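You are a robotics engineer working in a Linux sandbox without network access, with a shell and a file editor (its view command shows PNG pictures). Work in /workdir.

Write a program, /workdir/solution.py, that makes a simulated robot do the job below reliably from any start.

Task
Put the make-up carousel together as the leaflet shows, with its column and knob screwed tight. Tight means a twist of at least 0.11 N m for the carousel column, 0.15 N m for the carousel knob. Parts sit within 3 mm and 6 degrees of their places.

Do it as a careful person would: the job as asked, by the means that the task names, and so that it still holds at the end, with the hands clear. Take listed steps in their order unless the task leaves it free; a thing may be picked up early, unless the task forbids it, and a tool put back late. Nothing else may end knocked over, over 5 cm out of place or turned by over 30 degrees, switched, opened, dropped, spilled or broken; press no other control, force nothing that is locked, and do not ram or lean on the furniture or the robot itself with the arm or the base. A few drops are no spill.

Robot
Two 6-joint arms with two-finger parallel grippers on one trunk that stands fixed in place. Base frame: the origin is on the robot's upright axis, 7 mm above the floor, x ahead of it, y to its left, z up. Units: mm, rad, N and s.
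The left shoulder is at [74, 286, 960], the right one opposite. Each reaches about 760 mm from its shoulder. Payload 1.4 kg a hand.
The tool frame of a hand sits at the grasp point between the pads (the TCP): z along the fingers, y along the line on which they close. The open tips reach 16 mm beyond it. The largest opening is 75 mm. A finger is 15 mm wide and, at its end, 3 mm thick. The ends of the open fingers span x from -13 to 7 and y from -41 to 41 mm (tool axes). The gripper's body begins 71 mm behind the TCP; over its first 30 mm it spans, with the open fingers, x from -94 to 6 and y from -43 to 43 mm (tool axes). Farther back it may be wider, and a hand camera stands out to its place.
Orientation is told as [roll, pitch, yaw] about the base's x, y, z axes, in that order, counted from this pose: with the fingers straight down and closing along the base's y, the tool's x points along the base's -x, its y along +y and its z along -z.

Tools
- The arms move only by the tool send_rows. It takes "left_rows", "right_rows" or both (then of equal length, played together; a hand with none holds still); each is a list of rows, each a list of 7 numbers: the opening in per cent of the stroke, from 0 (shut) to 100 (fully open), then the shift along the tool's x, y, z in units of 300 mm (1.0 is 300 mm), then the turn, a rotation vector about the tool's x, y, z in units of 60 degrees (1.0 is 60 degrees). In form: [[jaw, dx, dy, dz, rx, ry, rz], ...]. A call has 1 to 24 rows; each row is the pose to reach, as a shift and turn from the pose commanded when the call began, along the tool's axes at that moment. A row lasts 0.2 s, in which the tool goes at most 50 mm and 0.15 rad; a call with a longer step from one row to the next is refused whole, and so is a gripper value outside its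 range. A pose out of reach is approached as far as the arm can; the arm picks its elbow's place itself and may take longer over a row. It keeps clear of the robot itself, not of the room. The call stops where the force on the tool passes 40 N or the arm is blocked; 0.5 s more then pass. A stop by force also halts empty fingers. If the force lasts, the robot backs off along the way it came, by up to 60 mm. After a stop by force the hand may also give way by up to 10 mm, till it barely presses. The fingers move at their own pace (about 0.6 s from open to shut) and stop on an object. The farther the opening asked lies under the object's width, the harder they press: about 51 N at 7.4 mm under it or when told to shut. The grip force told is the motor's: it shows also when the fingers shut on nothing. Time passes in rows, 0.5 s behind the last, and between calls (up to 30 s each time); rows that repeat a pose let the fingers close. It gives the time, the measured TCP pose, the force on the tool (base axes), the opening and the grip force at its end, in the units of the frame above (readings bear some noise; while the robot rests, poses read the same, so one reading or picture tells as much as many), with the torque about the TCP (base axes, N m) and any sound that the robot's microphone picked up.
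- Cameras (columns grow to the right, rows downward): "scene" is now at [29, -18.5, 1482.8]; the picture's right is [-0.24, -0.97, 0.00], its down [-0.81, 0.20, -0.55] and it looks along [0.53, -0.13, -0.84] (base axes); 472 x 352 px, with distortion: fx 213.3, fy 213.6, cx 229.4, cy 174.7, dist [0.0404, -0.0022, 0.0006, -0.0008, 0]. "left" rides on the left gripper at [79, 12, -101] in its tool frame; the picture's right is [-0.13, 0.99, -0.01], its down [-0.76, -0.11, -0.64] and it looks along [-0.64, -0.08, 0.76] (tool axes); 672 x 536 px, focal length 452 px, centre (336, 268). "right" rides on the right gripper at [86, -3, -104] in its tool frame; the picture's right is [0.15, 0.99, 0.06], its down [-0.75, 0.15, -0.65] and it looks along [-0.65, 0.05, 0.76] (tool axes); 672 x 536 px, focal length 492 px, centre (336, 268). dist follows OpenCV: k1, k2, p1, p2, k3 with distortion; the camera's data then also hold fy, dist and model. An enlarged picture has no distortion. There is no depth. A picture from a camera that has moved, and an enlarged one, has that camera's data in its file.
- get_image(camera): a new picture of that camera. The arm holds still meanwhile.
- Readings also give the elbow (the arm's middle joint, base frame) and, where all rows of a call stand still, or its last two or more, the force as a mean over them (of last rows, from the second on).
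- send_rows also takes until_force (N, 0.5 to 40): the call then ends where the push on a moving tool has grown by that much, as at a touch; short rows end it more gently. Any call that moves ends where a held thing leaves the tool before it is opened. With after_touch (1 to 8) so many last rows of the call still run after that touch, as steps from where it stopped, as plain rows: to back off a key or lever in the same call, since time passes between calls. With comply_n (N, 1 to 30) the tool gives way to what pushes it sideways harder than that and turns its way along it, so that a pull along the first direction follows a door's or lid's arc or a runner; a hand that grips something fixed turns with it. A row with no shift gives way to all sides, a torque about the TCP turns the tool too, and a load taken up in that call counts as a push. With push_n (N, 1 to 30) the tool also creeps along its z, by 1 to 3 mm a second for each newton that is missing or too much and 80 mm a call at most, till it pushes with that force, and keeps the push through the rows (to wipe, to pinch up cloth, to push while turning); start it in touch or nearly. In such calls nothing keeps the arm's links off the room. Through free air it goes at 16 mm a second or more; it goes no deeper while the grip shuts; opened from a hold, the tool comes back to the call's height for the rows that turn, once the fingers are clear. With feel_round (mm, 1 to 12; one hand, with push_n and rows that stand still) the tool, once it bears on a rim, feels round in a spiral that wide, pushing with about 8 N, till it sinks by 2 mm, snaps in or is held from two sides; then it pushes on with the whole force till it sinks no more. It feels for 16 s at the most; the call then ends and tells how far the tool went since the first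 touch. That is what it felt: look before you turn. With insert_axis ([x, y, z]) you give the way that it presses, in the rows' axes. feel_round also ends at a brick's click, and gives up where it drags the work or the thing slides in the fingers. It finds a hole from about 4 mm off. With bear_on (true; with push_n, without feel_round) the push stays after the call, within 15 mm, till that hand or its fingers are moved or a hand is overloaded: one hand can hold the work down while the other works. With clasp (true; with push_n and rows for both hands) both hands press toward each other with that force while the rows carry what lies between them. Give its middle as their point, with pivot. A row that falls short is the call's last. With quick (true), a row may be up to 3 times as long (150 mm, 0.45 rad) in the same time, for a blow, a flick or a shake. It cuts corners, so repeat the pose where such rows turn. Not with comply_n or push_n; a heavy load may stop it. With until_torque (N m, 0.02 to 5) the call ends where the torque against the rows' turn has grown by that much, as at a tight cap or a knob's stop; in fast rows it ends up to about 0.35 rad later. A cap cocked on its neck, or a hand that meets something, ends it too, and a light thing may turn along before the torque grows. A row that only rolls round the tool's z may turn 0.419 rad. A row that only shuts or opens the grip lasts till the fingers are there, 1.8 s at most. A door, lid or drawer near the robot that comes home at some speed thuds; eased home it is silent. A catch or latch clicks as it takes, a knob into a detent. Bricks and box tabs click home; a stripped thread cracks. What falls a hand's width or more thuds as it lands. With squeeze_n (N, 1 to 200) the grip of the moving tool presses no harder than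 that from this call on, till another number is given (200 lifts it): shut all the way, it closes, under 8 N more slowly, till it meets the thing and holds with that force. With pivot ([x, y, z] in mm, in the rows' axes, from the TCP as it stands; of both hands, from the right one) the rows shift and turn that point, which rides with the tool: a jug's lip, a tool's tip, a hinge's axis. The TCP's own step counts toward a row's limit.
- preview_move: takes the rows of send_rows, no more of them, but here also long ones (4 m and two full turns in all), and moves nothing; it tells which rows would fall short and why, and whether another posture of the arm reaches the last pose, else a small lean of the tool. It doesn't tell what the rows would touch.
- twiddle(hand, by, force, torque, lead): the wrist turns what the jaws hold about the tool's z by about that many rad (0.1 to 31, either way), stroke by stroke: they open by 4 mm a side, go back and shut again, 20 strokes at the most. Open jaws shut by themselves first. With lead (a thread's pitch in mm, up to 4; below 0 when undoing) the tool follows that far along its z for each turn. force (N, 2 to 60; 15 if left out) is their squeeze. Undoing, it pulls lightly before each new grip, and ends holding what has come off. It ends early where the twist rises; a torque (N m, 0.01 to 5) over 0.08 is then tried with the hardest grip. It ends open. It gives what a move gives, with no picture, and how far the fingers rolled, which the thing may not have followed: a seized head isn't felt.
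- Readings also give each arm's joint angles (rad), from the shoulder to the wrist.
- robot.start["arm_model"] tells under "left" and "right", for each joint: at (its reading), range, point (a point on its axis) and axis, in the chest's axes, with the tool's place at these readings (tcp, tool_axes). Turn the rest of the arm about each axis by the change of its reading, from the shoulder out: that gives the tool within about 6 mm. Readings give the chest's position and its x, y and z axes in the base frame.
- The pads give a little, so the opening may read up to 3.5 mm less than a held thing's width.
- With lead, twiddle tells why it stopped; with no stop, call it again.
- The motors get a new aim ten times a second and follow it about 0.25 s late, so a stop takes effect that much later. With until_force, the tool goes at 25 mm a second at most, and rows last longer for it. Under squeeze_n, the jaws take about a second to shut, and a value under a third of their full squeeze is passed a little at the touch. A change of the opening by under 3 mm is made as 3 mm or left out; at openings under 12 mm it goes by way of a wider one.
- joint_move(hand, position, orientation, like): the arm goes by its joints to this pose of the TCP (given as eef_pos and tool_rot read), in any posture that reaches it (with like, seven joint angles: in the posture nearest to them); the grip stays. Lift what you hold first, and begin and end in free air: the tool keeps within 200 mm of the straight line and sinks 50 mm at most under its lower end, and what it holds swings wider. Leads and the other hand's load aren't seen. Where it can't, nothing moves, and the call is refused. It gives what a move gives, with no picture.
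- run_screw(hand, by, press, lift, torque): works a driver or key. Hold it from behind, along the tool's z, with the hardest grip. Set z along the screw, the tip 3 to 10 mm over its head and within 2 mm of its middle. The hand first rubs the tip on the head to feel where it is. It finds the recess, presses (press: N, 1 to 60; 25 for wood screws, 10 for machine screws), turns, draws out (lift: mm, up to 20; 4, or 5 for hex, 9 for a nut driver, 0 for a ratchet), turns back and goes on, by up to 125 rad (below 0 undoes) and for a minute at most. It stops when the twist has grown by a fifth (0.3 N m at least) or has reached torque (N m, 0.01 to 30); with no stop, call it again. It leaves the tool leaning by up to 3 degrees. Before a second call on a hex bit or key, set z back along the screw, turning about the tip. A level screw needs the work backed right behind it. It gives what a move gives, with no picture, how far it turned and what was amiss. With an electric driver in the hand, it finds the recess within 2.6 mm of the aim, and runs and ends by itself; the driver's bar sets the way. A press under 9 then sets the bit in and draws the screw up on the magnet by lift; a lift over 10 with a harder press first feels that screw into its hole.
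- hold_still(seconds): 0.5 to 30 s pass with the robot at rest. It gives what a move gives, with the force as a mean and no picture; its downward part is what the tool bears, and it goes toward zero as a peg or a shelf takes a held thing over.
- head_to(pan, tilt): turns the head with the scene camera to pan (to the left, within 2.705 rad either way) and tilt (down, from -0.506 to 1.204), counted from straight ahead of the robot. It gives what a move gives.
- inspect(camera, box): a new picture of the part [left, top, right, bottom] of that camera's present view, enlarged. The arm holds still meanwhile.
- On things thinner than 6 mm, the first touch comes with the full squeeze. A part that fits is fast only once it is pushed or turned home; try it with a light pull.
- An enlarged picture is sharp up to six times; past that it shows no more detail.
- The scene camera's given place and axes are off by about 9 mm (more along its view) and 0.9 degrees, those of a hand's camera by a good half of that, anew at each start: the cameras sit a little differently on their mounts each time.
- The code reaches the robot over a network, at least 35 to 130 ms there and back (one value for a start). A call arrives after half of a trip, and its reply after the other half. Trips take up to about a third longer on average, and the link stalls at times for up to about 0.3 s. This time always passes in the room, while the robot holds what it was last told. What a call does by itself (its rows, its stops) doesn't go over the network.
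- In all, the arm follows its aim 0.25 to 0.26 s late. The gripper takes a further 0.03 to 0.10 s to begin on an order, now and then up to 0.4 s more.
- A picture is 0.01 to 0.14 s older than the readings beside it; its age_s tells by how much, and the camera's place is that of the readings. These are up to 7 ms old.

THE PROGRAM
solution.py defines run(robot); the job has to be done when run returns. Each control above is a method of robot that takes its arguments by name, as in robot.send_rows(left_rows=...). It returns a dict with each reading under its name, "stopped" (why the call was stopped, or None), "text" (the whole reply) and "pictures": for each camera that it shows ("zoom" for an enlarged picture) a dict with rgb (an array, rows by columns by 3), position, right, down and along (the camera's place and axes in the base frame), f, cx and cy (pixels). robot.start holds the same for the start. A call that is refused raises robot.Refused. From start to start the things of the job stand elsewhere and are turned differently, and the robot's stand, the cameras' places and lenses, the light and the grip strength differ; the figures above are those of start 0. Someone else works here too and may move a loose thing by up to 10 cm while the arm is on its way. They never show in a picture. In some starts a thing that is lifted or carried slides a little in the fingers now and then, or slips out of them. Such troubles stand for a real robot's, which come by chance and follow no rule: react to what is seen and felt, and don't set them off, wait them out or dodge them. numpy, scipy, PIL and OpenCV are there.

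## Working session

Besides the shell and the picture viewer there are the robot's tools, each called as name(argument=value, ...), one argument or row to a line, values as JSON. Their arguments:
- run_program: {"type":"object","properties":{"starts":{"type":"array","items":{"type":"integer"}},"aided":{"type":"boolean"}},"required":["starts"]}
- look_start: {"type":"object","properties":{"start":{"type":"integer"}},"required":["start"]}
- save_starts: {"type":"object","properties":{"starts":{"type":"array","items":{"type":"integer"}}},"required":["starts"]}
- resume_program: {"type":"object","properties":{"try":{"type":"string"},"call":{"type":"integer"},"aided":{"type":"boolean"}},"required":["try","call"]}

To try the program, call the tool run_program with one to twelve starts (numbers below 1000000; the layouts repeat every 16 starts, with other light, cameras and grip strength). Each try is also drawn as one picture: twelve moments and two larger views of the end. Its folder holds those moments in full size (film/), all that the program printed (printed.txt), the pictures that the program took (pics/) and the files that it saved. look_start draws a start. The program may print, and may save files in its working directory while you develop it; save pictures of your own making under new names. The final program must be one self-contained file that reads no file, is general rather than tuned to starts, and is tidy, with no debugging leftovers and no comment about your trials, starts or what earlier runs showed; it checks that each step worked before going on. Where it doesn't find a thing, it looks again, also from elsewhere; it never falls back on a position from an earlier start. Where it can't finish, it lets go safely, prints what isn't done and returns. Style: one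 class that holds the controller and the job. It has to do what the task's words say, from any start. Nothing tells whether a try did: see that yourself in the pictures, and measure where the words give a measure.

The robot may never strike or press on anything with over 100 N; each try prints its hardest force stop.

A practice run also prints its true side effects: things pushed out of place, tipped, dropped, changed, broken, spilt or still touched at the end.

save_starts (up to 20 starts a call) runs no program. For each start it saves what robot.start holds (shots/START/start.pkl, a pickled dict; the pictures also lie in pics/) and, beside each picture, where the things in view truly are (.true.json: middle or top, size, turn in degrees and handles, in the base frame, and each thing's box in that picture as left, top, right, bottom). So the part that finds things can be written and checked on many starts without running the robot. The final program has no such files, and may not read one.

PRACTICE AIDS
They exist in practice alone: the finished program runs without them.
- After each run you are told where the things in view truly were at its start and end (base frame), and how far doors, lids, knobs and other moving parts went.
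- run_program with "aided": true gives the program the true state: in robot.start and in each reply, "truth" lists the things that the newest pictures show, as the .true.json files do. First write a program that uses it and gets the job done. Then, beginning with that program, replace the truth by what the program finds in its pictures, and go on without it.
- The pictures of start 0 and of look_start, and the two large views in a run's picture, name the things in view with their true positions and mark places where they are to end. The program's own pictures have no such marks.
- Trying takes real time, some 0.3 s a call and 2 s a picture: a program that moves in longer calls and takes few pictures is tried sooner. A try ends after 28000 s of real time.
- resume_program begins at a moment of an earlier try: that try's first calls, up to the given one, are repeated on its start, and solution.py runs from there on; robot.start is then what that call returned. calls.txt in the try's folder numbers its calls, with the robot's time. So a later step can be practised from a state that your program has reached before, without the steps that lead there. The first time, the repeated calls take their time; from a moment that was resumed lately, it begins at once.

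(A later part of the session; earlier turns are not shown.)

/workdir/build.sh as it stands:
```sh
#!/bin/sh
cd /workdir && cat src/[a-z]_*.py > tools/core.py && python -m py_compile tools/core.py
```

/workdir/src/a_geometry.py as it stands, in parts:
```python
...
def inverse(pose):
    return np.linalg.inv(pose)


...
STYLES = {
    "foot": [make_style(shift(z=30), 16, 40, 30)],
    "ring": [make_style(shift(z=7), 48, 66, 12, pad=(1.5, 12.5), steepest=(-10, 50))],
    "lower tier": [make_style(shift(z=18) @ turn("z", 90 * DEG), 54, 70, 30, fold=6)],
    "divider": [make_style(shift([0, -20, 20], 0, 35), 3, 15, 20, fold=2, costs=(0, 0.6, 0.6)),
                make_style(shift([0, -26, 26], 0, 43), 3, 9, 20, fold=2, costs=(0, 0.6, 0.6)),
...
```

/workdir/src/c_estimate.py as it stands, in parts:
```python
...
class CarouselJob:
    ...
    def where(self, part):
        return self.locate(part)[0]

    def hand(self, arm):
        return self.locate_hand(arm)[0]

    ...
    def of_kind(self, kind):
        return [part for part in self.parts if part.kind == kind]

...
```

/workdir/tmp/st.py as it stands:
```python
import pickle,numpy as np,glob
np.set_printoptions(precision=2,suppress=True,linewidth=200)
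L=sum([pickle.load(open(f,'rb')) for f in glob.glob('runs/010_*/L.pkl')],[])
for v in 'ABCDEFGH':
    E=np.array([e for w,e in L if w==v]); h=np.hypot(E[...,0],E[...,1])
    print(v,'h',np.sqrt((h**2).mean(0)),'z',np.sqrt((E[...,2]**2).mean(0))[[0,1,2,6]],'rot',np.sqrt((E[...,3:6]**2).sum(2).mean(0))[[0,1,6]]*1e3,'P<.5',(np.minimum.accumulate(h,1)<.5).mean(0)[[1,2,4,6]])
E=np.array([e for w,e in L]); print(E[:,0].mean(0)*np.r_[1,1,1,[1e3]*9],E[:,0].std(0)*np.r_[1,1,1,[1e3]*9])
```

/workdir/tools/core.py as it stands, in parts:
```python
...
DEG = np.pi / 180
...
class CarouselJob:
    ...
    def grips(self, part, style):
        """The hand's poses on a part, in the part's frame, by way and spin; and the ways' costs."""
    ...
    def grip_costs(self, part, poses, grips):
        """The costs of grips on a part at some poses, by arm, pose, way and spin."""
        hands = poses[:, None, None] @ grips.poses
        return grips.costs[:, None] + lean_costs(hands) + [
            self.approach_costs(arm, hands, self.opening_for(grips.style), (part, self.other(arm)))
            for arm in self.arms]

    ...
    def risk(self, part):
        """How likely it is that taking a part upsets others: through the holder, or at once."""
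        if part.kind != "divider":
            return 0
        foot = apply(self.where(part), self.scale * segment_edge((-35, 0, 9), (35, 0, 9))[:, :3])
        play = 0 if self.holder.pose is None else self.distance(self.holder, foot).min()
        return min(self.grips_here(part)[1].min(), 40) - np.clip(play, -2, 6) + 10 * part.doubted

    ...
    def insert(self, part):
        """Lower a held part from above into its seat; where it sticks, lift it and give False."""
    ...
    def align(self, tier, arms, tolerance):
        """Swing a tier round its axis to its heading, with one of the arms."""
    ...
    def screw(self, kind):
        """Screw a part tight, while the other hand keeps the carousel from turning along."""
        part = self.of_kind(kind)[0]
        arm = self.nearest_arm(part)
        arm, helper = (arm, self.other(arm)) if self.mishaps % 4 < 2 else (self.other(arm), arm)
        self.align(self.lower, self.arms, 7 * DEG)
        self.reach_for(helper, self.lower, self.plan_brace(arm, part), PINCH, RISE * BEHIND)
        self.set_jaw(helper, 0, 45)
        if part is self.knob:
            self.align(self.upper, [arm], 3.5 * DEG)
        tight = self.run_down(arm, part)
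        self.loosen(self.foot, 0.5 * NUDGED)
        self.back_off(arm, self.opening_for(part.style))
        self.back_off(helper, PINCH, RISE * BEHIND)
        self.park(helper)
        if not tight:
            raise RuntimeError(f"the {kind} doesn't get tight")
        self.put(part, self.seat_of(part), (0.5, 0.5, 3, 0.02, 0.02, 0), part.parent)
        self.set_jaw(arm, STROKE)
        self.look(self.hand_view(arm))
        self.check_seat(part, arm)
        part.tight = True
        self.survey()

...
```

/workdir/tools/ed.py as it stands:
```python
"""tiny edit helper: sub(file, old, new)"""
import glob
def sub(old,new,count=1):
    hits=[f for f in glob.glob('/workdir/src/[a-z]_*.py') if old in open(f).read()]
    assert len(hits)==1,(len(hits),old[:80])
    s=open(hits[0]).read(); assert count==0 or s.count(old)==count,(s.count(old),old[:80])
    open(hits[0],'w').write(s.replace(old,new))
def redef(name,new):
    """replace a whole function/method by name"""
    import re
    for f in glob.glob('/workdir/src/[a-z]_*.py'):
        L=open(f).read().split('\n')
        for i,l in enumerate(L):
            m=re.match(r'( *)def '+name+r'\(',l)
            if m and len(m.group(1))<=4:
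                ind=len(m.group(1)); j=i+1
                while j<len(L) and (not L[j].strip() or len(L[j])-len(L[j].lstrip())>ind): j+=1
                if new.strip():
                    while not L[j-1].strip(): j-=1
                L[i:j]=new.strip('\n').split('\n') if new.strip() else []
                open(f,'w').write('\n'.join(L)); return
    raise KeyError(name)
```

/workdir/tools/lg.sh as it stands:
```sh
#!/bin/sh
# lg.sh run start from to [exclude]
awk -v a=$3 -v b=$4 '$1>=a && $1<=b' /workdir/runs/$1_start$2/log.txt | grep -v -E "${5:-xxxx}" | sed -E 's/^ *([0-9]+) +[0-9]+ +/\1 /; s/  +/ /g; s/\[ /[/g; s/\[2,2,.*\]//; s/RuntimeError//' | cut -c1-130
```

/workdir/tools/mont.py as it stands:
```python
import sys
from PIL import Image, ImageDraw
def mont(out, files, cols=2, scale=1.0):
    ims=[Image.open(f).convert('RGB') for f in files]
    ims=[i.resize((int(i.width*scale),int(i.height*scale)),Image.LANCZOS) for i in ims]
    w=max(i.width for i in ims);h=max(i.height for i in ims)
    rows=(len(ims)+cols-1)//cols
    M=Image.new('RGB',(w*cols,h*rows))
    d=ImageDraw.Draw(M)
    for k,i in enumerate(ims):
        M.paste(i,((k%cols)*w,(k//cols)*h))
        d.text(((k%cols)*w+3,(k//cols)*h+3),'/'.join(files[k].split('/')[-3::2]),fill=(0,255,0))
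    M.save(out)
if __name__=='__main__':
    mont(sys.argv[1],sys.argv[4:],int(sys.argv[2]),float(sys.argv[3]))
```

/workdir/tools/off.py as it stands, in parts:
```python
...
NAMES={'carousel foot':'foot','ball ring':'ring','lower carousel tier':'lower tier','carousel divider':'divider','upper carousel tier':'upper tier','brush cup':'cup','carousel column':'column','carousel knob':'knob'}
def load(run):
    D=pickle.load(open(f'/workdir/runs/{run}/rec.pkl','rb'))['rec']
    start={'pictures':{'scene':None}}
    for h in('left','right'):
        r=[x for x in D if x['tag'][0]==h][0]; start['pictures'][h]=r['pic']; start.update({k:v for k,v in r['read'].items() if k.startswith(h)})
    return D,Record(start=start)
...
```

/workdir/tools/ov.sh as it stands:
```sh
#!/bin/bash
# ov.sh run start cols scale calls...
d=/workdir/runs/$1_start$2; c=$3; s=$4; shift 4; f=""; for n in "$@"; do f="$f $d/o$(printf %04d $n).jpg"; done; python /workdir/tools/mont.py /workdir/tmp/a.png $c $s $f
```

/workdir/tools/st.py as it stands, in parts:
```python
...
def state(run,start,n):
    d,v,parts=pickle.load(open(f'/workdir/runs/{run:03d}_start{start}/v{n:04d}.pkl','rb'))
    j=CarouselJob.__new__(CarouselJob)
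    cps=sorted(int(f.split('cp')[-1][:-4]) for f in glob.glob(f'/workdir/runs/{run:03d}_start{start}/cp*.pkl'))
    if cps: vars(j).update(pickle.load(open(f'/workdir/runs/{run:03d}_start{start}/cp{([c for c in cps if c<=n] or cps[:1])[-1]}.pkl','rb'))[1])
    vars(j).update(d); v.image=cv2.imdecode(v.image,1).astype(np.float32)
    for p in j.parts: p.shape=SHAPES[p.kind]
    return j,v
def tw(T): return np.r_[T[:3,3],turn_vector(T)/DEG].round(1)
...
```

```bash
cd /workdir && sed -n 455,513p src/a_geometry.py | cut -c1-140; tools/lg.sh 024 15 275 335 'send_rows|overlay' | head -70
```

```text
               for k in range(6) for r in (20, 84) for y in (-5.15, 1.75)],
        circles=[(94, 0), (94, 28), (91, 28), (91, 4), (20, 36)], walls=[(4, 37, 4, 46)],
        marks=rib_edges(), fold=6),
    "divider": make_shape(
        "plum", boxes=[(0, -35, -1.5, 0, 35, 1.5, 45), (0, -31, -1.5, 0, 31, 1.5, 50)],
        lines=face_edges([(0, 0), (35, 0), (35, 44)], 3) + face_edges([(29, 50), (0, 50)], 3),
        marks=face_edges([(34.8, 45.6), (33.24, 48.24), (30.6, 49.8)], 3), fold=2),
    "column": make_shape(
        "gold", tubes=[(0, 0, 0, 15, 0, 6), (0, 0, 0, 12.6, 1, 83), (0, 0, 0, 15, 78, 84),
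                       (0, 0, 0, 3.8, 83, 108)],
        circles=[(15, 0), (15, 6), (15, 78), (15, 84), (4, 0)],
        walls=[(15, 0, 15, 6), (12.8, 7, 12.8, 77), (15, 78, 15, 84), (3.8, 85, 3.8, 107)]),
    "upper tier": make_shape(
        "pink", tubes=[(0, 0, 4.35, 74, 0, 4), (0, 0, 71, 74, 0, 20), (0, 0, 4.35, 15, 0, 10)]
        + [(*seat[:2, 3], 22, 24, 3, 13) for seat in SEATS],
        circles=[(74, 0), (74, 20), (71, 20), (71, 4), (15, 10), (4.35, 10)],
        marks=[circle_edge(24, 13, SEAT_OFFSET), circle_edge(20.6, 4, SEAT_OFFSET)], fold=3),
    "knob": make_shape(
        "gold", tubes=[(0, 0, 0, 12, 0, 3), (0, 0, 0, 8, 1, 41), (0, 0, 0, 13.6, 22, 37)],
        circles=[(12, 0), (13.6, 22), (13.6, 37), (4, 0)],
        walls=[(12, 2.8, 8, 8), (8, 8, 8, 18), (13.65, 22, 13.65, 37)]),
    "cup": make_shape(
        "pale", tubes=[(0, 0, 17.8, 20, 0, 60), (0, 0, 0, 20, 0, 3)],
        circles=[(20, 60), (17.8, 60), (20, 0)], walls=[(20, 0, 20, 60)]),
    "holder": make_shape(
        "wood", boxes=[(0, -100, -30, 0, 100, 30, 8)]
        + [(0, x - 5.15, -30, 7, x + 5.15, 30, 22) for x in HOLDER_SLOTS],
        lines=holder_edges(), fold=2),
}
COUNTS = {"divider": 6, "cup": 3}
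# The parts that go on the foot, in the leaflet's order: what carries them, their seats on
# it, how high over its seat a part meets what guides it, and how far it is screwed down.
PLACES = {
    "ring": Record(on="foot", seats=shift(z=[14]), mouth=34, thread=0),
    "lower tier": Record(on="foot", seats=shift(z=[24.5]) @ turn("z", SIDEWAYS), mouth=23, thread=0),
    "divider": Record(on="lower tier", seats=SLOTS, mouth=24, thread=0),
    "column": Record(on="lower tier", seats=shift(z=[36]), mouth=12, thread=5),
    "upper tier": Record(on="lower tier", seats=shift(z=120) @ spins(12)[[1, 3]], mouth=24, thread=0),
    "knob": Record(on="lower tier", seats=shift(z=[130]), mouth=14, thread=6),
    "cup": Record(on="upper tier", seats=SEATS, mouth=9, thread=0),
}


def make_style(contacts, width, opening, squeeze, pad=(-1.5, 10), fold=24, steepest=(-30, 50),
              costs=0):
    """A style of gripping a part.

    The pad's point (tool x and z) comes to one of the contacts, whose y axis is
    the line of closing, turned in fold ways round the part. The hand may lean
    about that line within the steepest tilts, in degrees. The costs rank the
    contacts.
    """
    tilts = np.arange(steepest[0], steepest[1] + 1, 10) * DEG
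    return Record(contacts=np.reshape(contacts, (-1, 1, 4, 4)), costs=np.reshape(costs, (-1, 1)),
                  width=width, opening=opening, squeeze=squeeze, spins=spins(fold),
                  hands=TOOL_DOWN @ turn("y", -tilts) @ shift(-pad[0], 0, -pad[1]))


# For each part, the styles of gripping it in the order in which they are tried.
275 offset insert [-1.3 0.3 2. -0.2 0.4 0.4]
275 let_go divider [350.1 -119.7 28.8] [1,1,3,0.04,0.04,0.04] lower tier
280 look r 0.4 low69 div74 div61 div70(1.6,2d) cup71 cup58(0.1,2d) hol53
280 check_seat divider right 0
280 offset sits [-0. -1.6 -0.1 -1.7 0. 0.7]
280 CHECKPOINT lay_on ('divider',) True cpu 23
280 lay_on divider
280 take divider #4
280 pick divider view #2
280 reach_for right divider [1.5 -0. 44.5] 14.81
282 look r 0.6 div66 div66 div60 div71 col74 upp76 kno68 hol50
287 settled 3 [-0.1 -0.1 -1.1] 0.4d lag [1. 1. -0.] room 0.63
288 look r 0.2 div60 div66 div63 div69 col69 kno78 hol46
290 settled 1 [0.4 -0. -0. ] 0.3d lag [-1. 2. -2.] room 0.67
291 jaw 2.7 6.3
292 jaw 2.4 16.8
293 lift [-0.9 0.4 -4.1]
294 lift [2.4 -0.5 1.8]
295 lift [-1.9 0.5 -1.2]
296 look r 0.4 div63 div*61 div68 col68 upp66 kno67 hol!38
297 look H div*68
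297 bring_over divider #4 51.69
298 insert divider
299 look r 0.4 low72 div*59 div59 div80 div57 cup49
300 look H div*71 low72
302 settled 1 [-1. 0.6 -1.3] 0.4d lag [-1. 1. -1.] room 0.59
303 look r 0.2 low72 div*61 div66 div62
304 look H div*69 low69
306 settled 1 [-0.3 0.1 0.2] 0.2d lag [-0. 0. -2.] room 0.58
313 offset insert [-1.2 -0.2 2.1 -0.1 -0.6 0.2]
313 let_go divider [364.4 -172.9 28.8] [1,1,3,0.04,0.04,0.04] lower tier
318 look r 1.2 low69 div68 div60 div61 div48
318 check_seat divider right 0
318 offset sits [0. 0.1 -0.1 0.2 -0. 0.7]
318 CHECKPOINT lay_on ('divider',) True cpu 26
318 lay_on divider
318 take divider #3
318 pick divider view #2
318 reach_for right divider [1.5 -0. 44.5] 14.80
320 look r 0.5 div61 div73 col77 upp76 kno68 hol!39
321 look H div!35
321 RAISE ("the divider isn't where it should be")
321 PRINT Trouble: the divider isn't where it should be.
321 recover
321 survey
328 look H low68 div71 div73 div!39 div71 div70 div63 col71 upp76 kno77 cup73 cup71 cup74 hol50
328 lay_on divider
328 take divider #3
328 pick divider view #2
328 reach_for right divider [1.5 -0. 44.5] 14.80
330 look r 1.0 low70 div71(3.0,1d) div71 div63 col73 upp73 hol48
334 settled 2 [0.1 0.3 -0.1] 0.4d lag [-1. 2. -2.] room 0.59
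335 look r 0.6 low70 div72 div71 div67 col74 hol49
```

```bash
cd /workdir && ls runs/024_start15 | grep -E '^o0(28|29|32)' | tr '\n' ' '; tools/ov.sh 024 15 3 0.7 282 288 296 320 321 328
```

```text
o0280.jpg o0282.jpg o0288.jpg o0296.jpg o0297.jpg o0299.jpg o0320.jpg o0321.jpg o0328.jpg 
```

View /workdir/tmp/a.png

```text
read_image /workdir/tmp/a.png failed: ret.returncode=1, ret.stderr=b'convert: the picture is 4221x1406 pixels; each side may be at most 4096\n'
```

```bash
cd /workdir && tools/ov.sh 024 15 2 1 282 288 296 320
```

```text
(no output)
```

View /workdir/tmp/a.png

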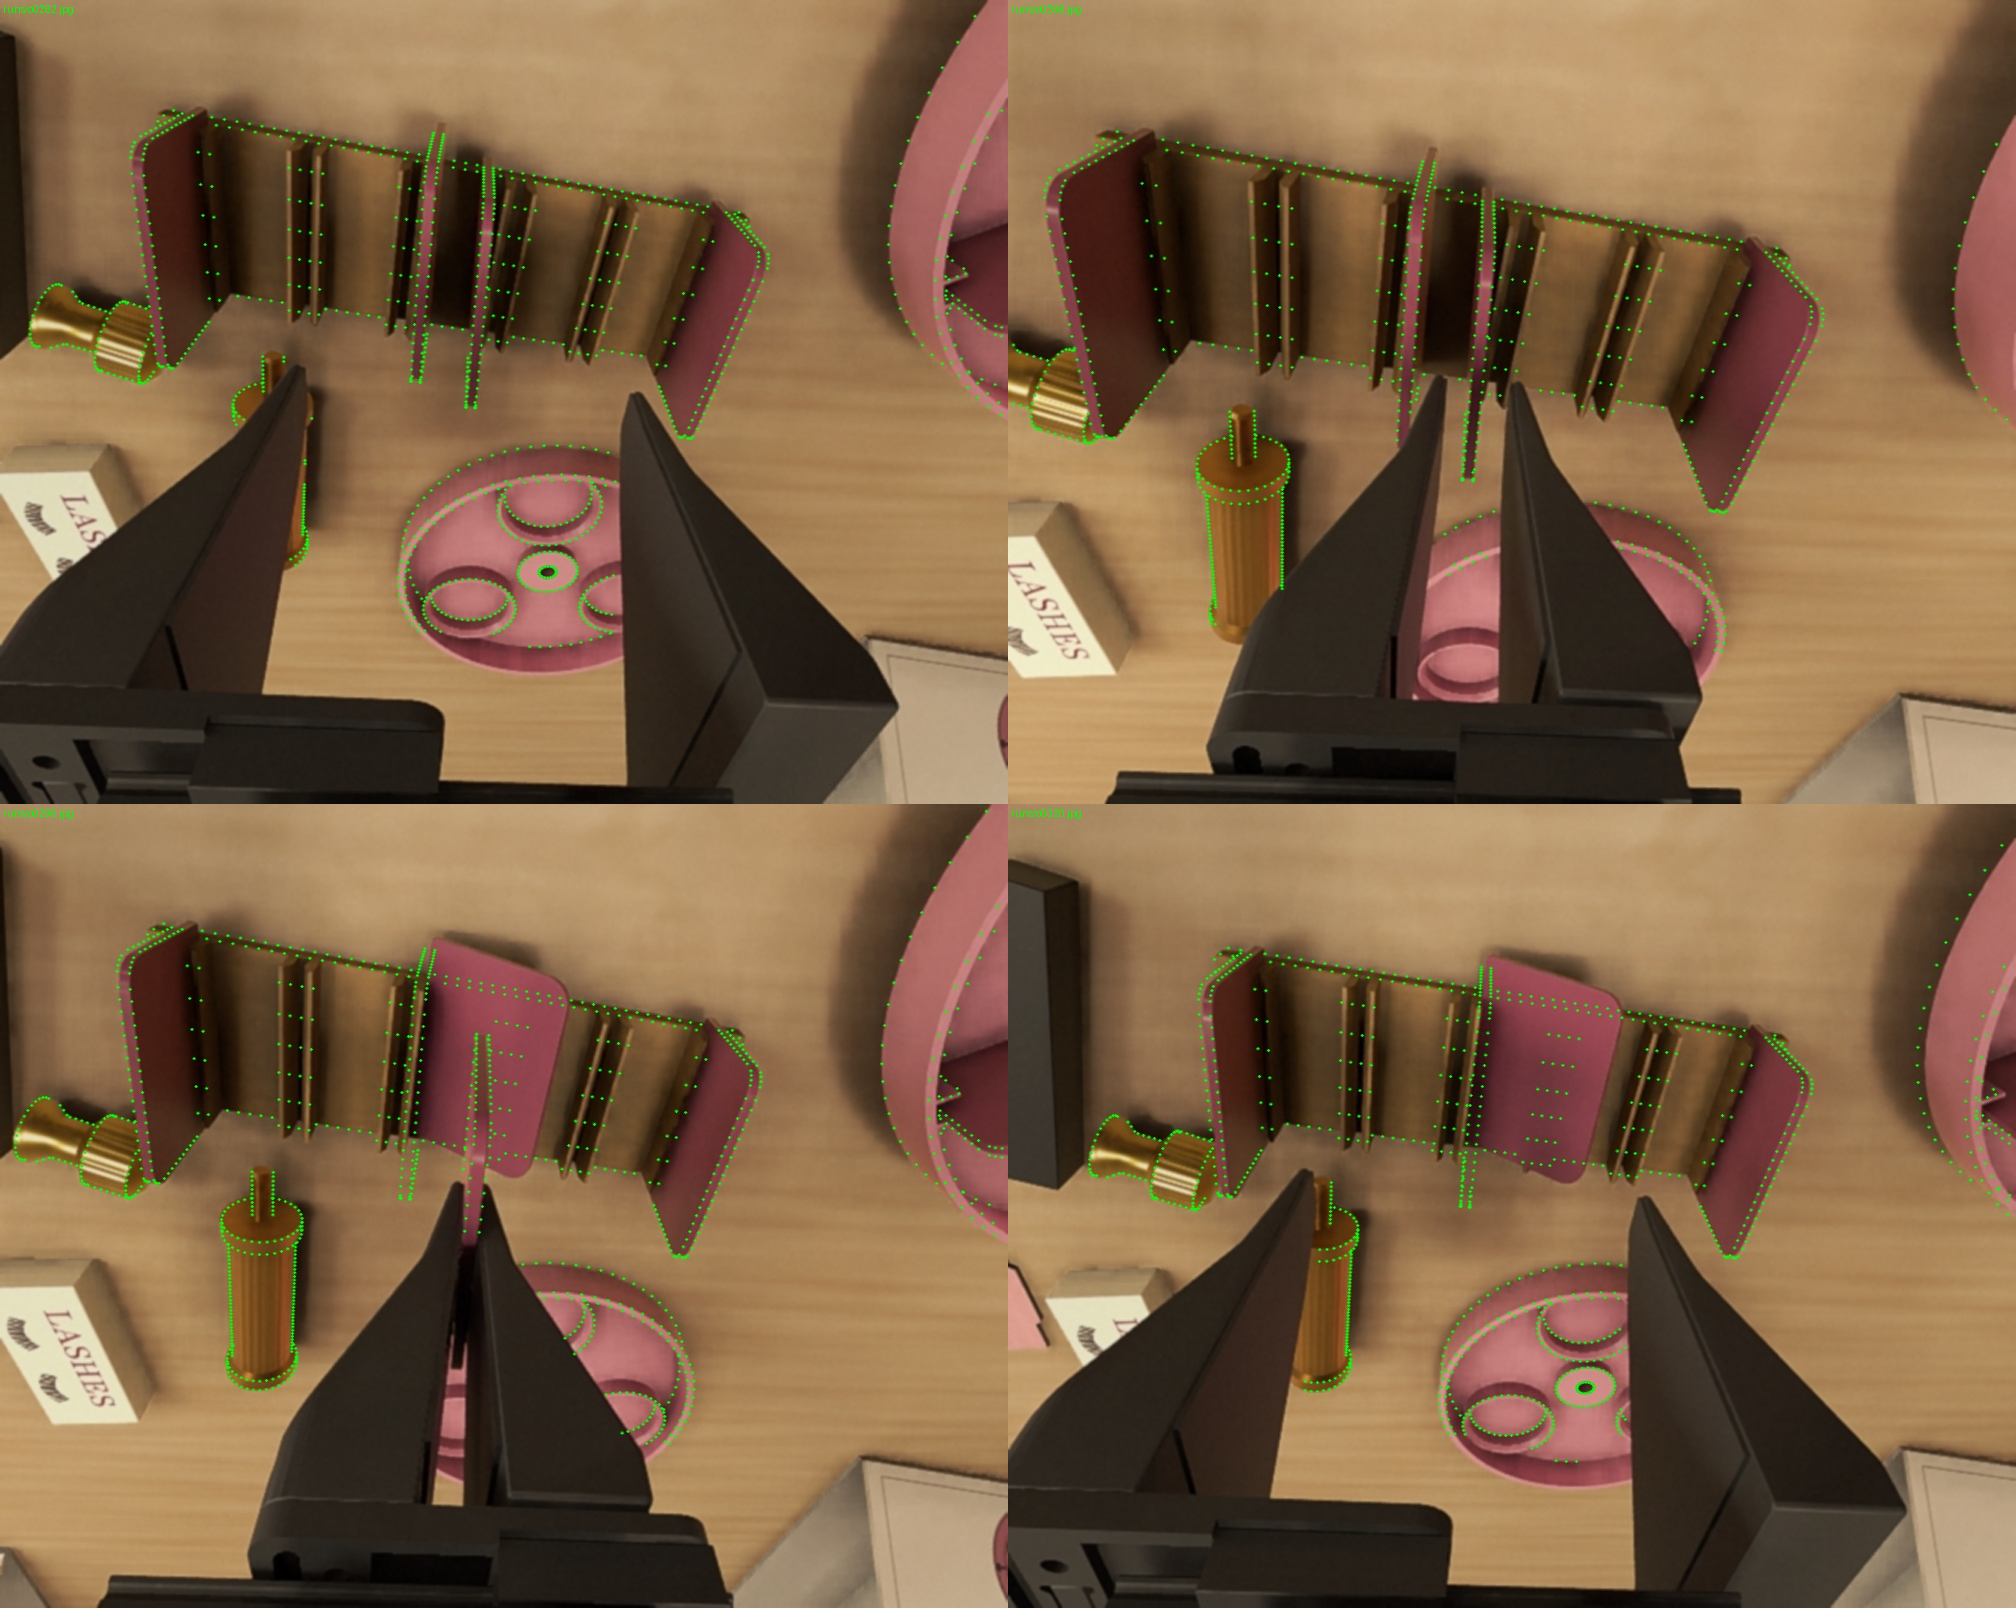

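```bash
cd /workdir && cat > tmp/q1.py <<'E'
import sys; sys.path.insert(0,'tools')
from st import *
j,v=state(24,15,288)
for t in j.truth:
    if 'divider' in t['name'] or 'holder' in t['name']: print(t['name'][:12],t['centre'],t.get('yaw'),t.get('tilt'))
H=j.where(j.holder)
for p in j.of_kind('divider'):
    if not p.fitted:
        print(tw(inverse(H)@j.where(p)), 'risk',round(j.risk(p),1), [round(float(j.grip_costs(p,j.where(p)[None],j.grips(p,s)).min()),2) for s in STYLES['divider']])
print(j.scale)
arm=j.arms[1]
print(tw(inverse(H)@j.hand(arm)))
j,v=state(24,15,296); arm=j.arms[1]
print(tw(inverse(H)@j.hand(arm)), tw(inverse(H)@j.where(j.holder)))
for t in j.truth:
    if 'divider' in t['name'] or 'holder' in t['name']: print(t['name'][:12],t['centre'],t.get('yaw'),t.get('tilt'))
E
python tmp/q1.py 2>&1 | tail -30; grep -n -A22 'def hand_balls' src/a_geometry.py | cut -c1-130
```

```text
carousel div [435.0, -290.0, 780.0] -19.0 0
carousel div [350.0, -121.0, 801.0] 165.0 0
carousel div [409.0, -361.0, 780.0] 165.0 0
carousel div [396.0, -375.0, 780.0] 163.0 0
carousel div [417.0, -189.0, 801.0] -76.0 0
carousel div [380.0, -448.0, 780.0] -19.0 0
divider hold [407.0, -369.0, 758.0] -109.0 0
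[-84.5   0.1   7.   -0.9  -0.2  90.1] risk 2.0 [0.0, 0.0, inf, inf]
[ 7.5  1.   7.7 -0.  -0.2 94.6] risk 8.5 [0.31, 0.0, inf, inf]
[-10.2   8.3   7.7   0.6  -0.4  92.5] risk -0.3 [0.33, 0.0, inf, inf]
[84.4  0.2  7.5 -0.1 -0.2 89.9] risk 2.0 [0.0, 0.0, inf, inf]
0.987055623106659
[  7.3   2.5  80.8 122.2 131.9   0.5]
[   7.9    5.7  114.3 -121.6 -131.9   -0.8] [ 0.  0. -0. -0. -0.  0.]
carousel div [435.0, -289.0, 780.0] -19.0 0
carousel div [350.0, -121.0, 801.0] 165.0 0
carousel div [407.0, -360.0, 843.0] 165.0 0
carousel div [402.0, -356.0, 769.0] 161.0 58
carousel div [417.0, -189.0, 801.0] -76.0 0
carousel div [380.0, -448.0, 780.0] -19.0 0
divider hold [408.0, -368.0, 758.0] -109.0 0
247:def hand_balls(opening, camera):
248-    """Balls (x, y, z, radius) that fill the hand, in tool axes."""
249-    balls = []
250-    for z, thickness, back, count in (
251-            (14.4, 3.2, -6.5, 4), (11, 3.7, -10, 4), (7, 4.4, -13, 4), (2.5, 5.2, -17.5, 4),
252-            (-3, 6.1, -22, 4), (-9, 7.2, -28, 4), (-16, 9.5, -34, 4), (-24, 12.8, -41, 4),
253-            (-34, 17, -52, 3), (-46, 22, -78, 4), (-62, 34, -94, 4)):
254-        radius = thickness / 2
255-        for x, side in zip(*grid(np.linspace(6.5 - radius, back + radius, count), (1, -1))):
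256-            balls.append((x, side * (opening / 2 + radius), z, radius))
257-    balls += [(x, y, -73, 23) for x, y in zip(*grid((-76, -43, -11), (-29, 0, 29)))]
258-    balls += [(-44, 0, -108, 33), (-44, 0, -135, 36), (-44, 0, -167, 42)]
259-    balls += [(x, camera[1] * x / 80, -124, 11) for x in (0, 20, 40, 60)]
260-    balls += [(camera[0] + 5, camera[1], camera[2] - 18, 18)]
261-    return np.array(balls, float)
262-
263-
264-def arm_balls(frames):
265-    """Balls (x, y, z, radius) that fill an arm's links."""
266-    return np.concatenate([move_balls(frames[k], balls) for k, balls in enumerate(LINK_BALLS, 1)], -2)
267-
268-
269-def backed_off(hand, away):
```

```bash
cd /workdir && tools/lg.sh 024 25 128 140 | head -16; echo; tools/lg.sh 024 25 918 928 | head -14; echo; grep -n -E 'cup' runs/024_start17/log.txt | grep -v ' look ' | head -24 | cut -d: -f2- | sed -E 's/^ *([0-9]+) +[0-9]+ +/\1 /; s/  +/ /g' | cut -c1-120
```

```text
128 look l 0.8 rin69 kno59 cup76
129 settled 0 [-0.2 0.9 1.5] 0.2d lag [-0. 0. -3.] room 0.60
130 jaw 48.0 11.9
131 lift [-1.9 2.5 -5.7]
132 lift [0.5 -0. 0.1]
133 lift [-1.2 0.3 -0.1]
134 look l 0.7 rin*65 kno67 cup81
135 look H rin*?0
135 bring_over ring #1 62.88
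136 RAISE ('the left arm was stopped: stopped in row 8 (left hand): the held thing left the tool; the commanded pose is now the me
136 PRINT Trouble: the left arm was stopped: stopped in row 8 (left hand): the held thing left the tool; the commanded pose is now
136 recover
136 survey

918 look l 0.4 low51 div58 div68 div49 col62 cup68 cup86
920 settled 0 [0.8 -0.7 0.4] 0.3d lag [-1. 1. -1.] room 0.38
921 look l 0.5 foo48 low51 div59 div56 cup65 cup82
922 settled 0 [-0.8 -0.4 0.6] 0.3d lag [-0. 2. -2.] room 0.37
923 jaw 40.4 6.5
924 lift [-2.7 0.7 -5.7]
925 lift [2.2 -0.5 1.7]
926 RAISE ('the left arm was stopped: stopped in row 4 (left hand): the held thing left the tool; the commanded pose is now the me
926 PRINT Trouble: the left arm was stopped: stopped in row 4 (left hand): the held thing left the tool; the commanded pose is now
926 recover
927 set_down cup #3
927 bring_over cup #3 65

73 set_aside cup
73 take cup #3
73 pick cup view #2
73 reach_for right cup [-0.2 0.2 58.1] 61.80
85 set_down cup #3
85 bring_over cup #3 65
93 set_aside cup
93 take cup #24
93 pick cup view #2
93 reach_for right cup [-10. 0. 46.5] 61.81
106 set_down cup #24
106 bring_over cup #24 65
111 let_go cup [ 370. -191.5 22.7] [2,2,0.10,0.00,0.00,0.03]
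116 set_aside cup
116 take cup #3
116 pick cup view #2
117 reach_for left cup [-4.5 4.5 55.9] 61.84
130 set_down cup #3
130 bring_over cup #3 65
135 let_go cup [479.5 140.8 1. ] [2,2,0.10,0.00,0.00,0.03]
1066 lay_on cup
1066 take cup #3
1066 tow cup
1066 RAISE RuntimeError('the cup is out of reach')
```

```bash
cd /workdir && cat tools/dev.py | cut -c1-220
```

```text
"""development wrapper: logging, overlays, checkpoints"""
import os; os.environ['OMP_NUM_THREADS']=os.environ['OPENBLAS_NUM_THREADS']='1'
import re,sys,pickle,time,traceback,functools; sys.path.insert(0,'/workdir/tools')
from off import *
def tw(T): return np.r_[T[:3,3],turn_vector(T)/DEG].round(1)
def show(a):
    if isinstance(a,Record): return getattr(a,'kind',None) or getattr(a,'name','view')
    if isinstance(a,np.ndarray): return str(a[:3,3].round(1)) if a.shape==(4,4) else str(a.round(1)) if a.size<7 else '#%d'%len(a)
    if isinstance(a,float): return '%.2f'%a
    if isinstance(a,(list,tuple)): return '['+','.join(map(show,a))+']'
    return str(a)[:30]
class Proxy:
    def __init__(s,robot,n=0): s._r=robot; s.start=robot.start; s.Refused=robot.Refused; s.n=n; s.truth=robot.start.get('truth')
    def __getattr__(s,name):
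        def f(**kw):
            s.n+=1; r=getattr(s._r,name)(**kw)
            if r.get('pictures') and 'truth' in r: s.truth=r['truth']
            return r
        return f
class Dev(CarouselJob):
    depth=0
    def log(s,*a): print(f"{s.robot.n:4d} {s.reply['time_s']:4.0f}"+' '*s.depth,*a,file=open('log.txt','a'))
    def checkpoint(s,name):
        d={k:v for k,v in vars(s).items() if k not in('robot','depth','fits')}
        if d['overview']: d['overview']=Record(**{**vars(s.overview),'image':None,'fields':{}})
        pickle.dump((s.robot.n,d),open(f'cp{s.robot.n}.pkl','wb')); s.log('CHECKPOINT',name)
    @classmethod
    def restore(cls,robot,path):
        s=cls.__new__(cls); n,d=pickle.load(open(path,'rb')); vars(s).update(d)
        if robot: s.robot=Proxy(robot,n)
        return s
    def fit(s,view,part,*a,**k):
        f=super().fit(view,part,*a,**k); part.last=max(getattr(part,'last',(0,0)),(f.score,len(f.edges)) if f else (0,0)); return f
    def look(s,view,parts=None):
        ps=parts or s.known(); before=[p.pose.copy() for p in ps]; h=view.arm and s.hand(view.arm)
        for p in ps: p.last=(0,0)
        if KEEP:
            d={k:v for k,v in vars(s).items() if k not in('robot','depth','overview','lens','table_room','free_room')}; d['truth']=s.robot.truth
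            v=Record(**{**vars(view),'image':cv2.imencode('.jpg',view.image.round().astype(np.uint8),[1,97])[1],'fields':{}})
            pickle.dump((d,v,parts),open(f'v{s.robot.n:04d}.pkl','wb'))
        super().look(view,parts)
        t=''
        for p,b in zip(ps,before):
            if p.seen is not None or p.arm:
                d=inverse(b)@p.pose; t+=f" {p.kind[:3]}{'*' if p.arm else ''}{'' if p.seen else '?' if p.seen is None else '!'}{p.last[0]*100:.0f}"
                if length(d[:3,3])>1.2 or length(turn_vector(d))>.03: t+=f"({length(d[:3,3]):.1f},{length(turn_vector(d))/DEG:.0f}d)"
        s.log('look',view.arm.name[0]+' %.1f'%length((s.hand(view.arm)-h)[:3,3]) if view.arm else 'H',t)
        cv2.imwrite(f'o{s.robot.n:04d}.jpg',overlay(s,view,sc=1.5)[...,::-1])
    def settle(s,arm,pose,*a,**k):
        n=s.robot.n; super().settle(arm,pose,*a,**k); H=s.hand(arm)
        s.log('settled',s.robot.n-n,(H-pose)[:3,3].round(1),'%.1fd'%(length(turn_vector(H@inverse(pose)))/DEG),'lag',(arm.aim-arm.read)[:3,3].round(0),'room %.2f'%joint_room(arm.joints))
    def set_jaw(s,arm,*a,**k):
        super().set_jaw(arm,*a,**k)
        if arm.jaw==0: s.log('jaw',arm.opening,s.reply[arm.name+'_grip_force'])
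    def move(s,arm,pose,*a,**k):
        super().move(arm,pose,*a,**k)
        if sys._getframe(1).f_code.co_name=='pick': s.log('lift',(s.hand(arm)-pose)[:3,3].round(1))
    def note(s,reply):
        super().note(reply)
        t=reply.get('text','')
        for l in t.split('\n'):
            if re.search('out of reach|sound|heard|crack|thud|click|blocked',l) and hasattr(s.robot,'n'):
                s.log('TEXT',l[:420])
                if 'reach' in l or 'blocked' in l: s.log('JOINTS',*[a.joints.round(2) for a in s.arms])
KEEP=True
def traced(name):
    g=getattr(Dev,name)
    def f(s,*a,**k):
        s.log(name,*map(show,a)); s.depth+=1; t=time.process_time()
        try: return g(s,*a,**k)
        except Exception as e:
            if not getattr(e,'told',0): s.log('RAISE',repr(e)[:250]); e.told=1
            raise
        finally: s.depth-=1
    f.__name__=name; setattr(Dev,name,f)
for n in 'survey calibrate take pick reach_for bring_over let_go set_down set_aside place_foot lay_on tow screw recover search wiggle check_seat run_down insert withdraw examine present hand_over align check_work give_up
    if hasattr(Dev,n): traced(n)
def _off(s,part):
    r=CarouselJob.offset(s,part)
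    if sys._getframe(1).f_code.co_name in('insert','lay_on','sits'): s.log('offset',sys._getframe(1).f_code.co_name,tw(r))
    return r
Dev.offset=_off
def _sweep(s,arm,poses,**k):
    CarouselJob.sweep(s,arm,poses,**k); s.log('sweep',len(poses),s.reply[arm.name+'_wrist_torque'][2],s.reply[arm.name+'_grip_force'],(s.hand(arm)-poses[-1])[:3,3].round(),s.reply['stopped'] or '')
Dev.sweep=_sweep
def _persist(s,step,*a):
    r=CarouselJob.persist(s,step,*a); s.checkpoint('%s %s %s cpu %.0f'%(step.__name__,a,r,time.process_time())); return r
Dev.persist=_persist
def main(robot,cp=None):
    s=Dev.restore(robot,cp) if cp else Dev(Proxy(robot))
    core.print=lambda *a: s.log('PRINT',*a)
    try: s.run()
    except Exception: s.log('CRASH',traceback.format_exc())

def resume(robot):
    import glob
    """resume from the checkpoint named in /workdir/tmp/resume.txt whose time matches"""
    best=None
    for f in open('/workdir/tmp/resume.txt').read().split():
        d=pickle.load(open(f,'rb'))[1]; e=abs(d['reply']['time_s']-robot.start['time_s'])+length(np.subtract(d['reply']['right_eef_pos'],robot.start['right_eef_pos']))*10
        if best is None or e<best[0]: best=(e,f)
    main(robot,best[1])
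```

```bash
cd /workdir && tools/lg.sh 024 17 0 137 'settled|lift' | cut -c1-150 | sed -n '1,6p;38,75p'; python - <<'E'
import sys; sys.path.insert(0,'tools')
from st import *
import glob
ns=sorted(int(f[-8:-4]) for f in glob.glob('runs/024_start17/v*.pkl'))
last=None
for n in ns:
    if n>160 and n<1040: continue
    d=pickle.load(open(f'runs/024_start17/v{n:04d}.pkl','rb'))[0]
    t=[(t['centre'],t.get('yaw'),t.get('tilt')) for t in d['truth'] or [] if NAMES.get(t['name'])=='cup']
    if t!=last and len(t)==3: print(n,t); last=t
E
```

```text
1 survey
9 look H 
9 calibrate left
11 look l 7.8 low55(2.3,0d) cup45(3.3,0d) cup75(4.1,1d) cup54(2.7,0d)
13 look l 3.0 low59(8.5,1d) kno61(7.6,1d) cup66(5.7,0d) cup79(5.5,0d) cup69(6.3,0d)
16 look l 2.7 foo67(2.4,0d) rin74(1.7,0d) col59(3.0,1d) cup85(1.6,0d) cup80(1.5,0d) cup82(1.8,0d)
73 pick cup view #2
73 reach_for right cup [-0.2 0.2 58.1] 61.80
75 look r 1.0 kno66 cup79 cup69 cup82
78 look r 0.8 cup77 cup70 cup83
80 jaw 42.5 9.6
84 look r 1.3 kno64 cup*68 cup68 cup81
85 look H cup*?0
85 set_down cup #3
85 bring_over cup #3 65
86 RAISE ('the right arm was stopped: stopped in row 11 (right hand): the held thing left the tool; the commanded pose is now the 
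86 PRINT Trouble: the right arm was stopped: stopped in row 11 (right hand): the held thing left the tool; the commanded pose is n
86 recover
86 survey
93 look H foo63 rin56 low61 div85 div73 div70 div71 div68 div58 col66 upp72 kno54 cup71 cup67 hol50
93 place_foot
93 set_aside cup
93 take cup #24
93 pick cup view #2
93 reach_for right cup [-10. 0. 46.5] 61.81
95 look r 1.3 rin75 cup68 cup75(1.5,3d)
99 look r 0.6 rin71 cup65(2.0,1d)
101 jaw 41.8 9.8
105 look r 0.7 foo72 rin72 cup*62
106 look H cup*67
106 set_down cup #24
106 bring_over cup #24 65
108 look r 0.3 col66 upp63 cup*60
109 look H cup*64
111 let_go cup [370. -191.5 22.7] 
116 look r 0.4 foo62 rin61 col66 cup60
116 set_aside cup
116 take cup #3
116 pick cup view #2
117 reach_for left cup [-4.5 4.5 55.9] 61.84
119 look l 2.0 foo71 low72 cup68(1.5,9d)
123 look l 0.6 foo73 low71 cup68(1.0,3d)
125 jaw 42.1 10.9
129 look l 0.9 foo68 low73 upp55 cup*57(2.1,1d)
9 [([495.0, -18.0, 767.0], 115.0, 0), ([552.0, 4.0, 767.0], 70.0, 0), ([538.0, 95.0, 767.0], -62.0, 0)]
84 [([493.0, -19.0, 831.0], 115.0, 1), ([552.0, 4.0, 767.0], 70.0, 0), ([538.0, 95.0, 767.0], -62.0, 0)]
93 [([436.0, -130.0, 757.0], 121.0, 90), ([552.0, 4.0, 767.0], 70.0, 0), ([538.0, 95.0, 767.0], -62.0, 0)]
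105 [([437.0, -130.0, 821.0], 121.0, 90), ([552.0, 4.0, 767.0], 70.0, 0), ([538.0, 95.0, 767.0], -62.0, 0)]
108 [([406.0, -202.0, 823.0], 75.0, 89), ([552.0, 4.0, 767.0], 70.0, 0), ([538.0, 95.0, 767.0], -62.0, 0)]
116 [([407.0, -203.0, 757.0], 75.0, 90), ([552.0, 4.0, 767.0], 70.0, 0), ([538.0, 95.0, 767.0], -62.0, 0)]
129 [([407.0, -203.0, 757.0], 75.0, 90), ([552.0, 3.0, 830.0], 70.0, 0), ([538.0, 95.0, 767.0], -62.0, 0)]
132 [([407.0, -203.0, 757.0], 75.0, 90), ([487.0, 138.0, 841.0], 16.0, 3), ([538.0, 95.0, 767.0], -62.0, 0)]
140 [([407.0, -203.0, 757.0], 75.0, 90), ([484.0, 139.0, 767.0], 16.0, 0), ([538.0, 95.0, 767.0], -62.0, 0)]
1085 [([407.0, -203.0, 757.0], 75.0, 90), ([485.0, 138.0, 833.0], 16.0, 0), ([538.0, 95.0, 767.0], -62.0, 0)]
1088 [([407.0, -203.0, 757.0], 75.0, 90), ([493.0, -41.0, 974.0], 77.0, 1), ([538.0, 95.0, 767.0], -62.0, 0)]
1089 [([407.0, -203.0, 757.0], 75.0, 90), ([494.0, -41.0, 974.0], 77.0, 1), ([538.0, 95.0, 767.0], -62.0, 0)]
1092 [([407.0, -203.0, 757.0], 75.0, 90), ([493.0, -44.0, 947.0], 77.0, 1), ([538.0, 95.0, 767.0], -62.0, 0)]
1108 [([407.0, -203.0, 757.0], 75.0, 90), ([493.0, -44.0, 929.0], 77.0, 0), ([538.0, 95.0, 767.0], -62.0, 0)]
1126 [([407.0, -203.0, 757.0], 75.0, 90), ([493.0, -44.0, 929.0], 77.0, 0), ([540.0, 95.0, 832.0], -62.0, 0)]
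1127 [([407.0, -203.0, 757.0], 75.0, 90), ([493.0, -44.0, 929.0], 77.0, 0), ([539.0, 95.0, 833.0], -62.0, 0)]
1129 [([407.0, -203.0, 757.0], 75.0, 90), ([493.0, -44.0, 929.0], 77.0, 0), ([427.0, -96.0, 975.0], -99.0, 1)]
1133 [([407.0, -203.0, 757.0], 75.0, 90), ([493.0, -44.0, 929.0], 77.0, 0), ([426.0, -100.0, 949.0], -100.0, 0)]
1152 [([407.0, -203.0, 757.0], 75.0, 90), ([493.0, -45.0, 929.0], 77.0, 0), ([426.0, -99.0, 929.0], -100.0, 0)]
```

```bash
cd /workdir && for f in runs/0{17,18,19,20,21,22,23,24}_start*/log.txt; do awk -v f=$f '/ pick /{k=$4} /RAISE/&&/held thing|slipped/{print f,$1,k,substr($0,index($0,"RAISE")+6,75)}' $f; done 2>/dev/null | sed 's/runs\///; s/\/log.txt//'; for r in 017 018 019 020 021 022 023 024; do echo -n "$r: "; ls -d runs/${r}_* 2>/dev/null | sed 's/.*start//' | tr '\n' ' '; echo " picks $(cat runs/${r}_*/log.txt 2>/dev/null | grep -c ' pick ')"; done; tools/lg.sh 024 25 926 945 | head -14 | cut -c1-120
```

```text
017_start11 505 column RuntimeError('the right arm was stopped: stopped in row 1 (right hand): the
017_start11 544 column RuntimeError('the right arm was stopped: stopped in row 1 (right hand): the
021_start2 55 knob RuntimeError('the right arm was stopped: stopped in row 7 (right hand): the
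022_start2 79 foot RuntimeError('the right arm was stopped: stopped in row 5 (right hand): the
024_start17 86 cup RuntimeError('the right arm was stopped: stopped in row 11 (right hand): th
024_start25 136 ring RuntimeError('the left arm was stopped: stopped in row 8 (left hand): the h
024_start25 926 cup RuntimeError('the left arm was stopped: stopped in row 4 (left hand): the h
024_start25 929 cup RuntimeError('the cup slipped out of the fingers')
017: 0 1 10 11 6 9  picks 72
018: 6  picks 10
019: 10 11  picks 0
020: 10 11 23  picks 0
021: 0 1 10 11 2 3 4 5 6 7 8 9  picks 38
022: 0 12 13 14 15 2 3 4 5 6 7 8  picks 171
023: 14  picks 0
024: 11 14 15 17 18 25 26 28 5 7  picks 142
926 RAISE ('the left arm was stopped: stopped in row 4 (left hand): the held thing left the tool; the commanded pose is 
926 PRINT Trouble: the left arm was stopped: stopped in row 4 (left hand): the held thing left the tool; the commanded p
926 recover
927 set_down cup #3
927 bring_over cup #3 65
929 RAISE ('the cup slipped out of the fingers')
929 PRINT Trouble: the cup slipped out of the fingers.
929 recover
929 survey
936 look H low73 div52 div48 div60 upp74 kno75 cup84 cup81 hol59
936 lay_on cup
936 take cup #3
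936 pick cup view #2
936 reach_for left cup [-1.6 6.1 54. ] 59.41
```

```bash
cd /workdir && python - <<'E'
import sys; sys.path.insert(0,'tools')
from ed import *
sub("self.align(self.lower, self.arms, 7 * DEG)","self.align(self.lower, self.arms, 4.5 * DEG)")
E
./build.sh && cp -r src src_028 && cat solution.py
```

```text
import sys; sys.path.insert(0,'/workdir/tools')
from dev import *
def run(robot): resume(robot) if robot.start['time_s']>1 else main(robot)
```

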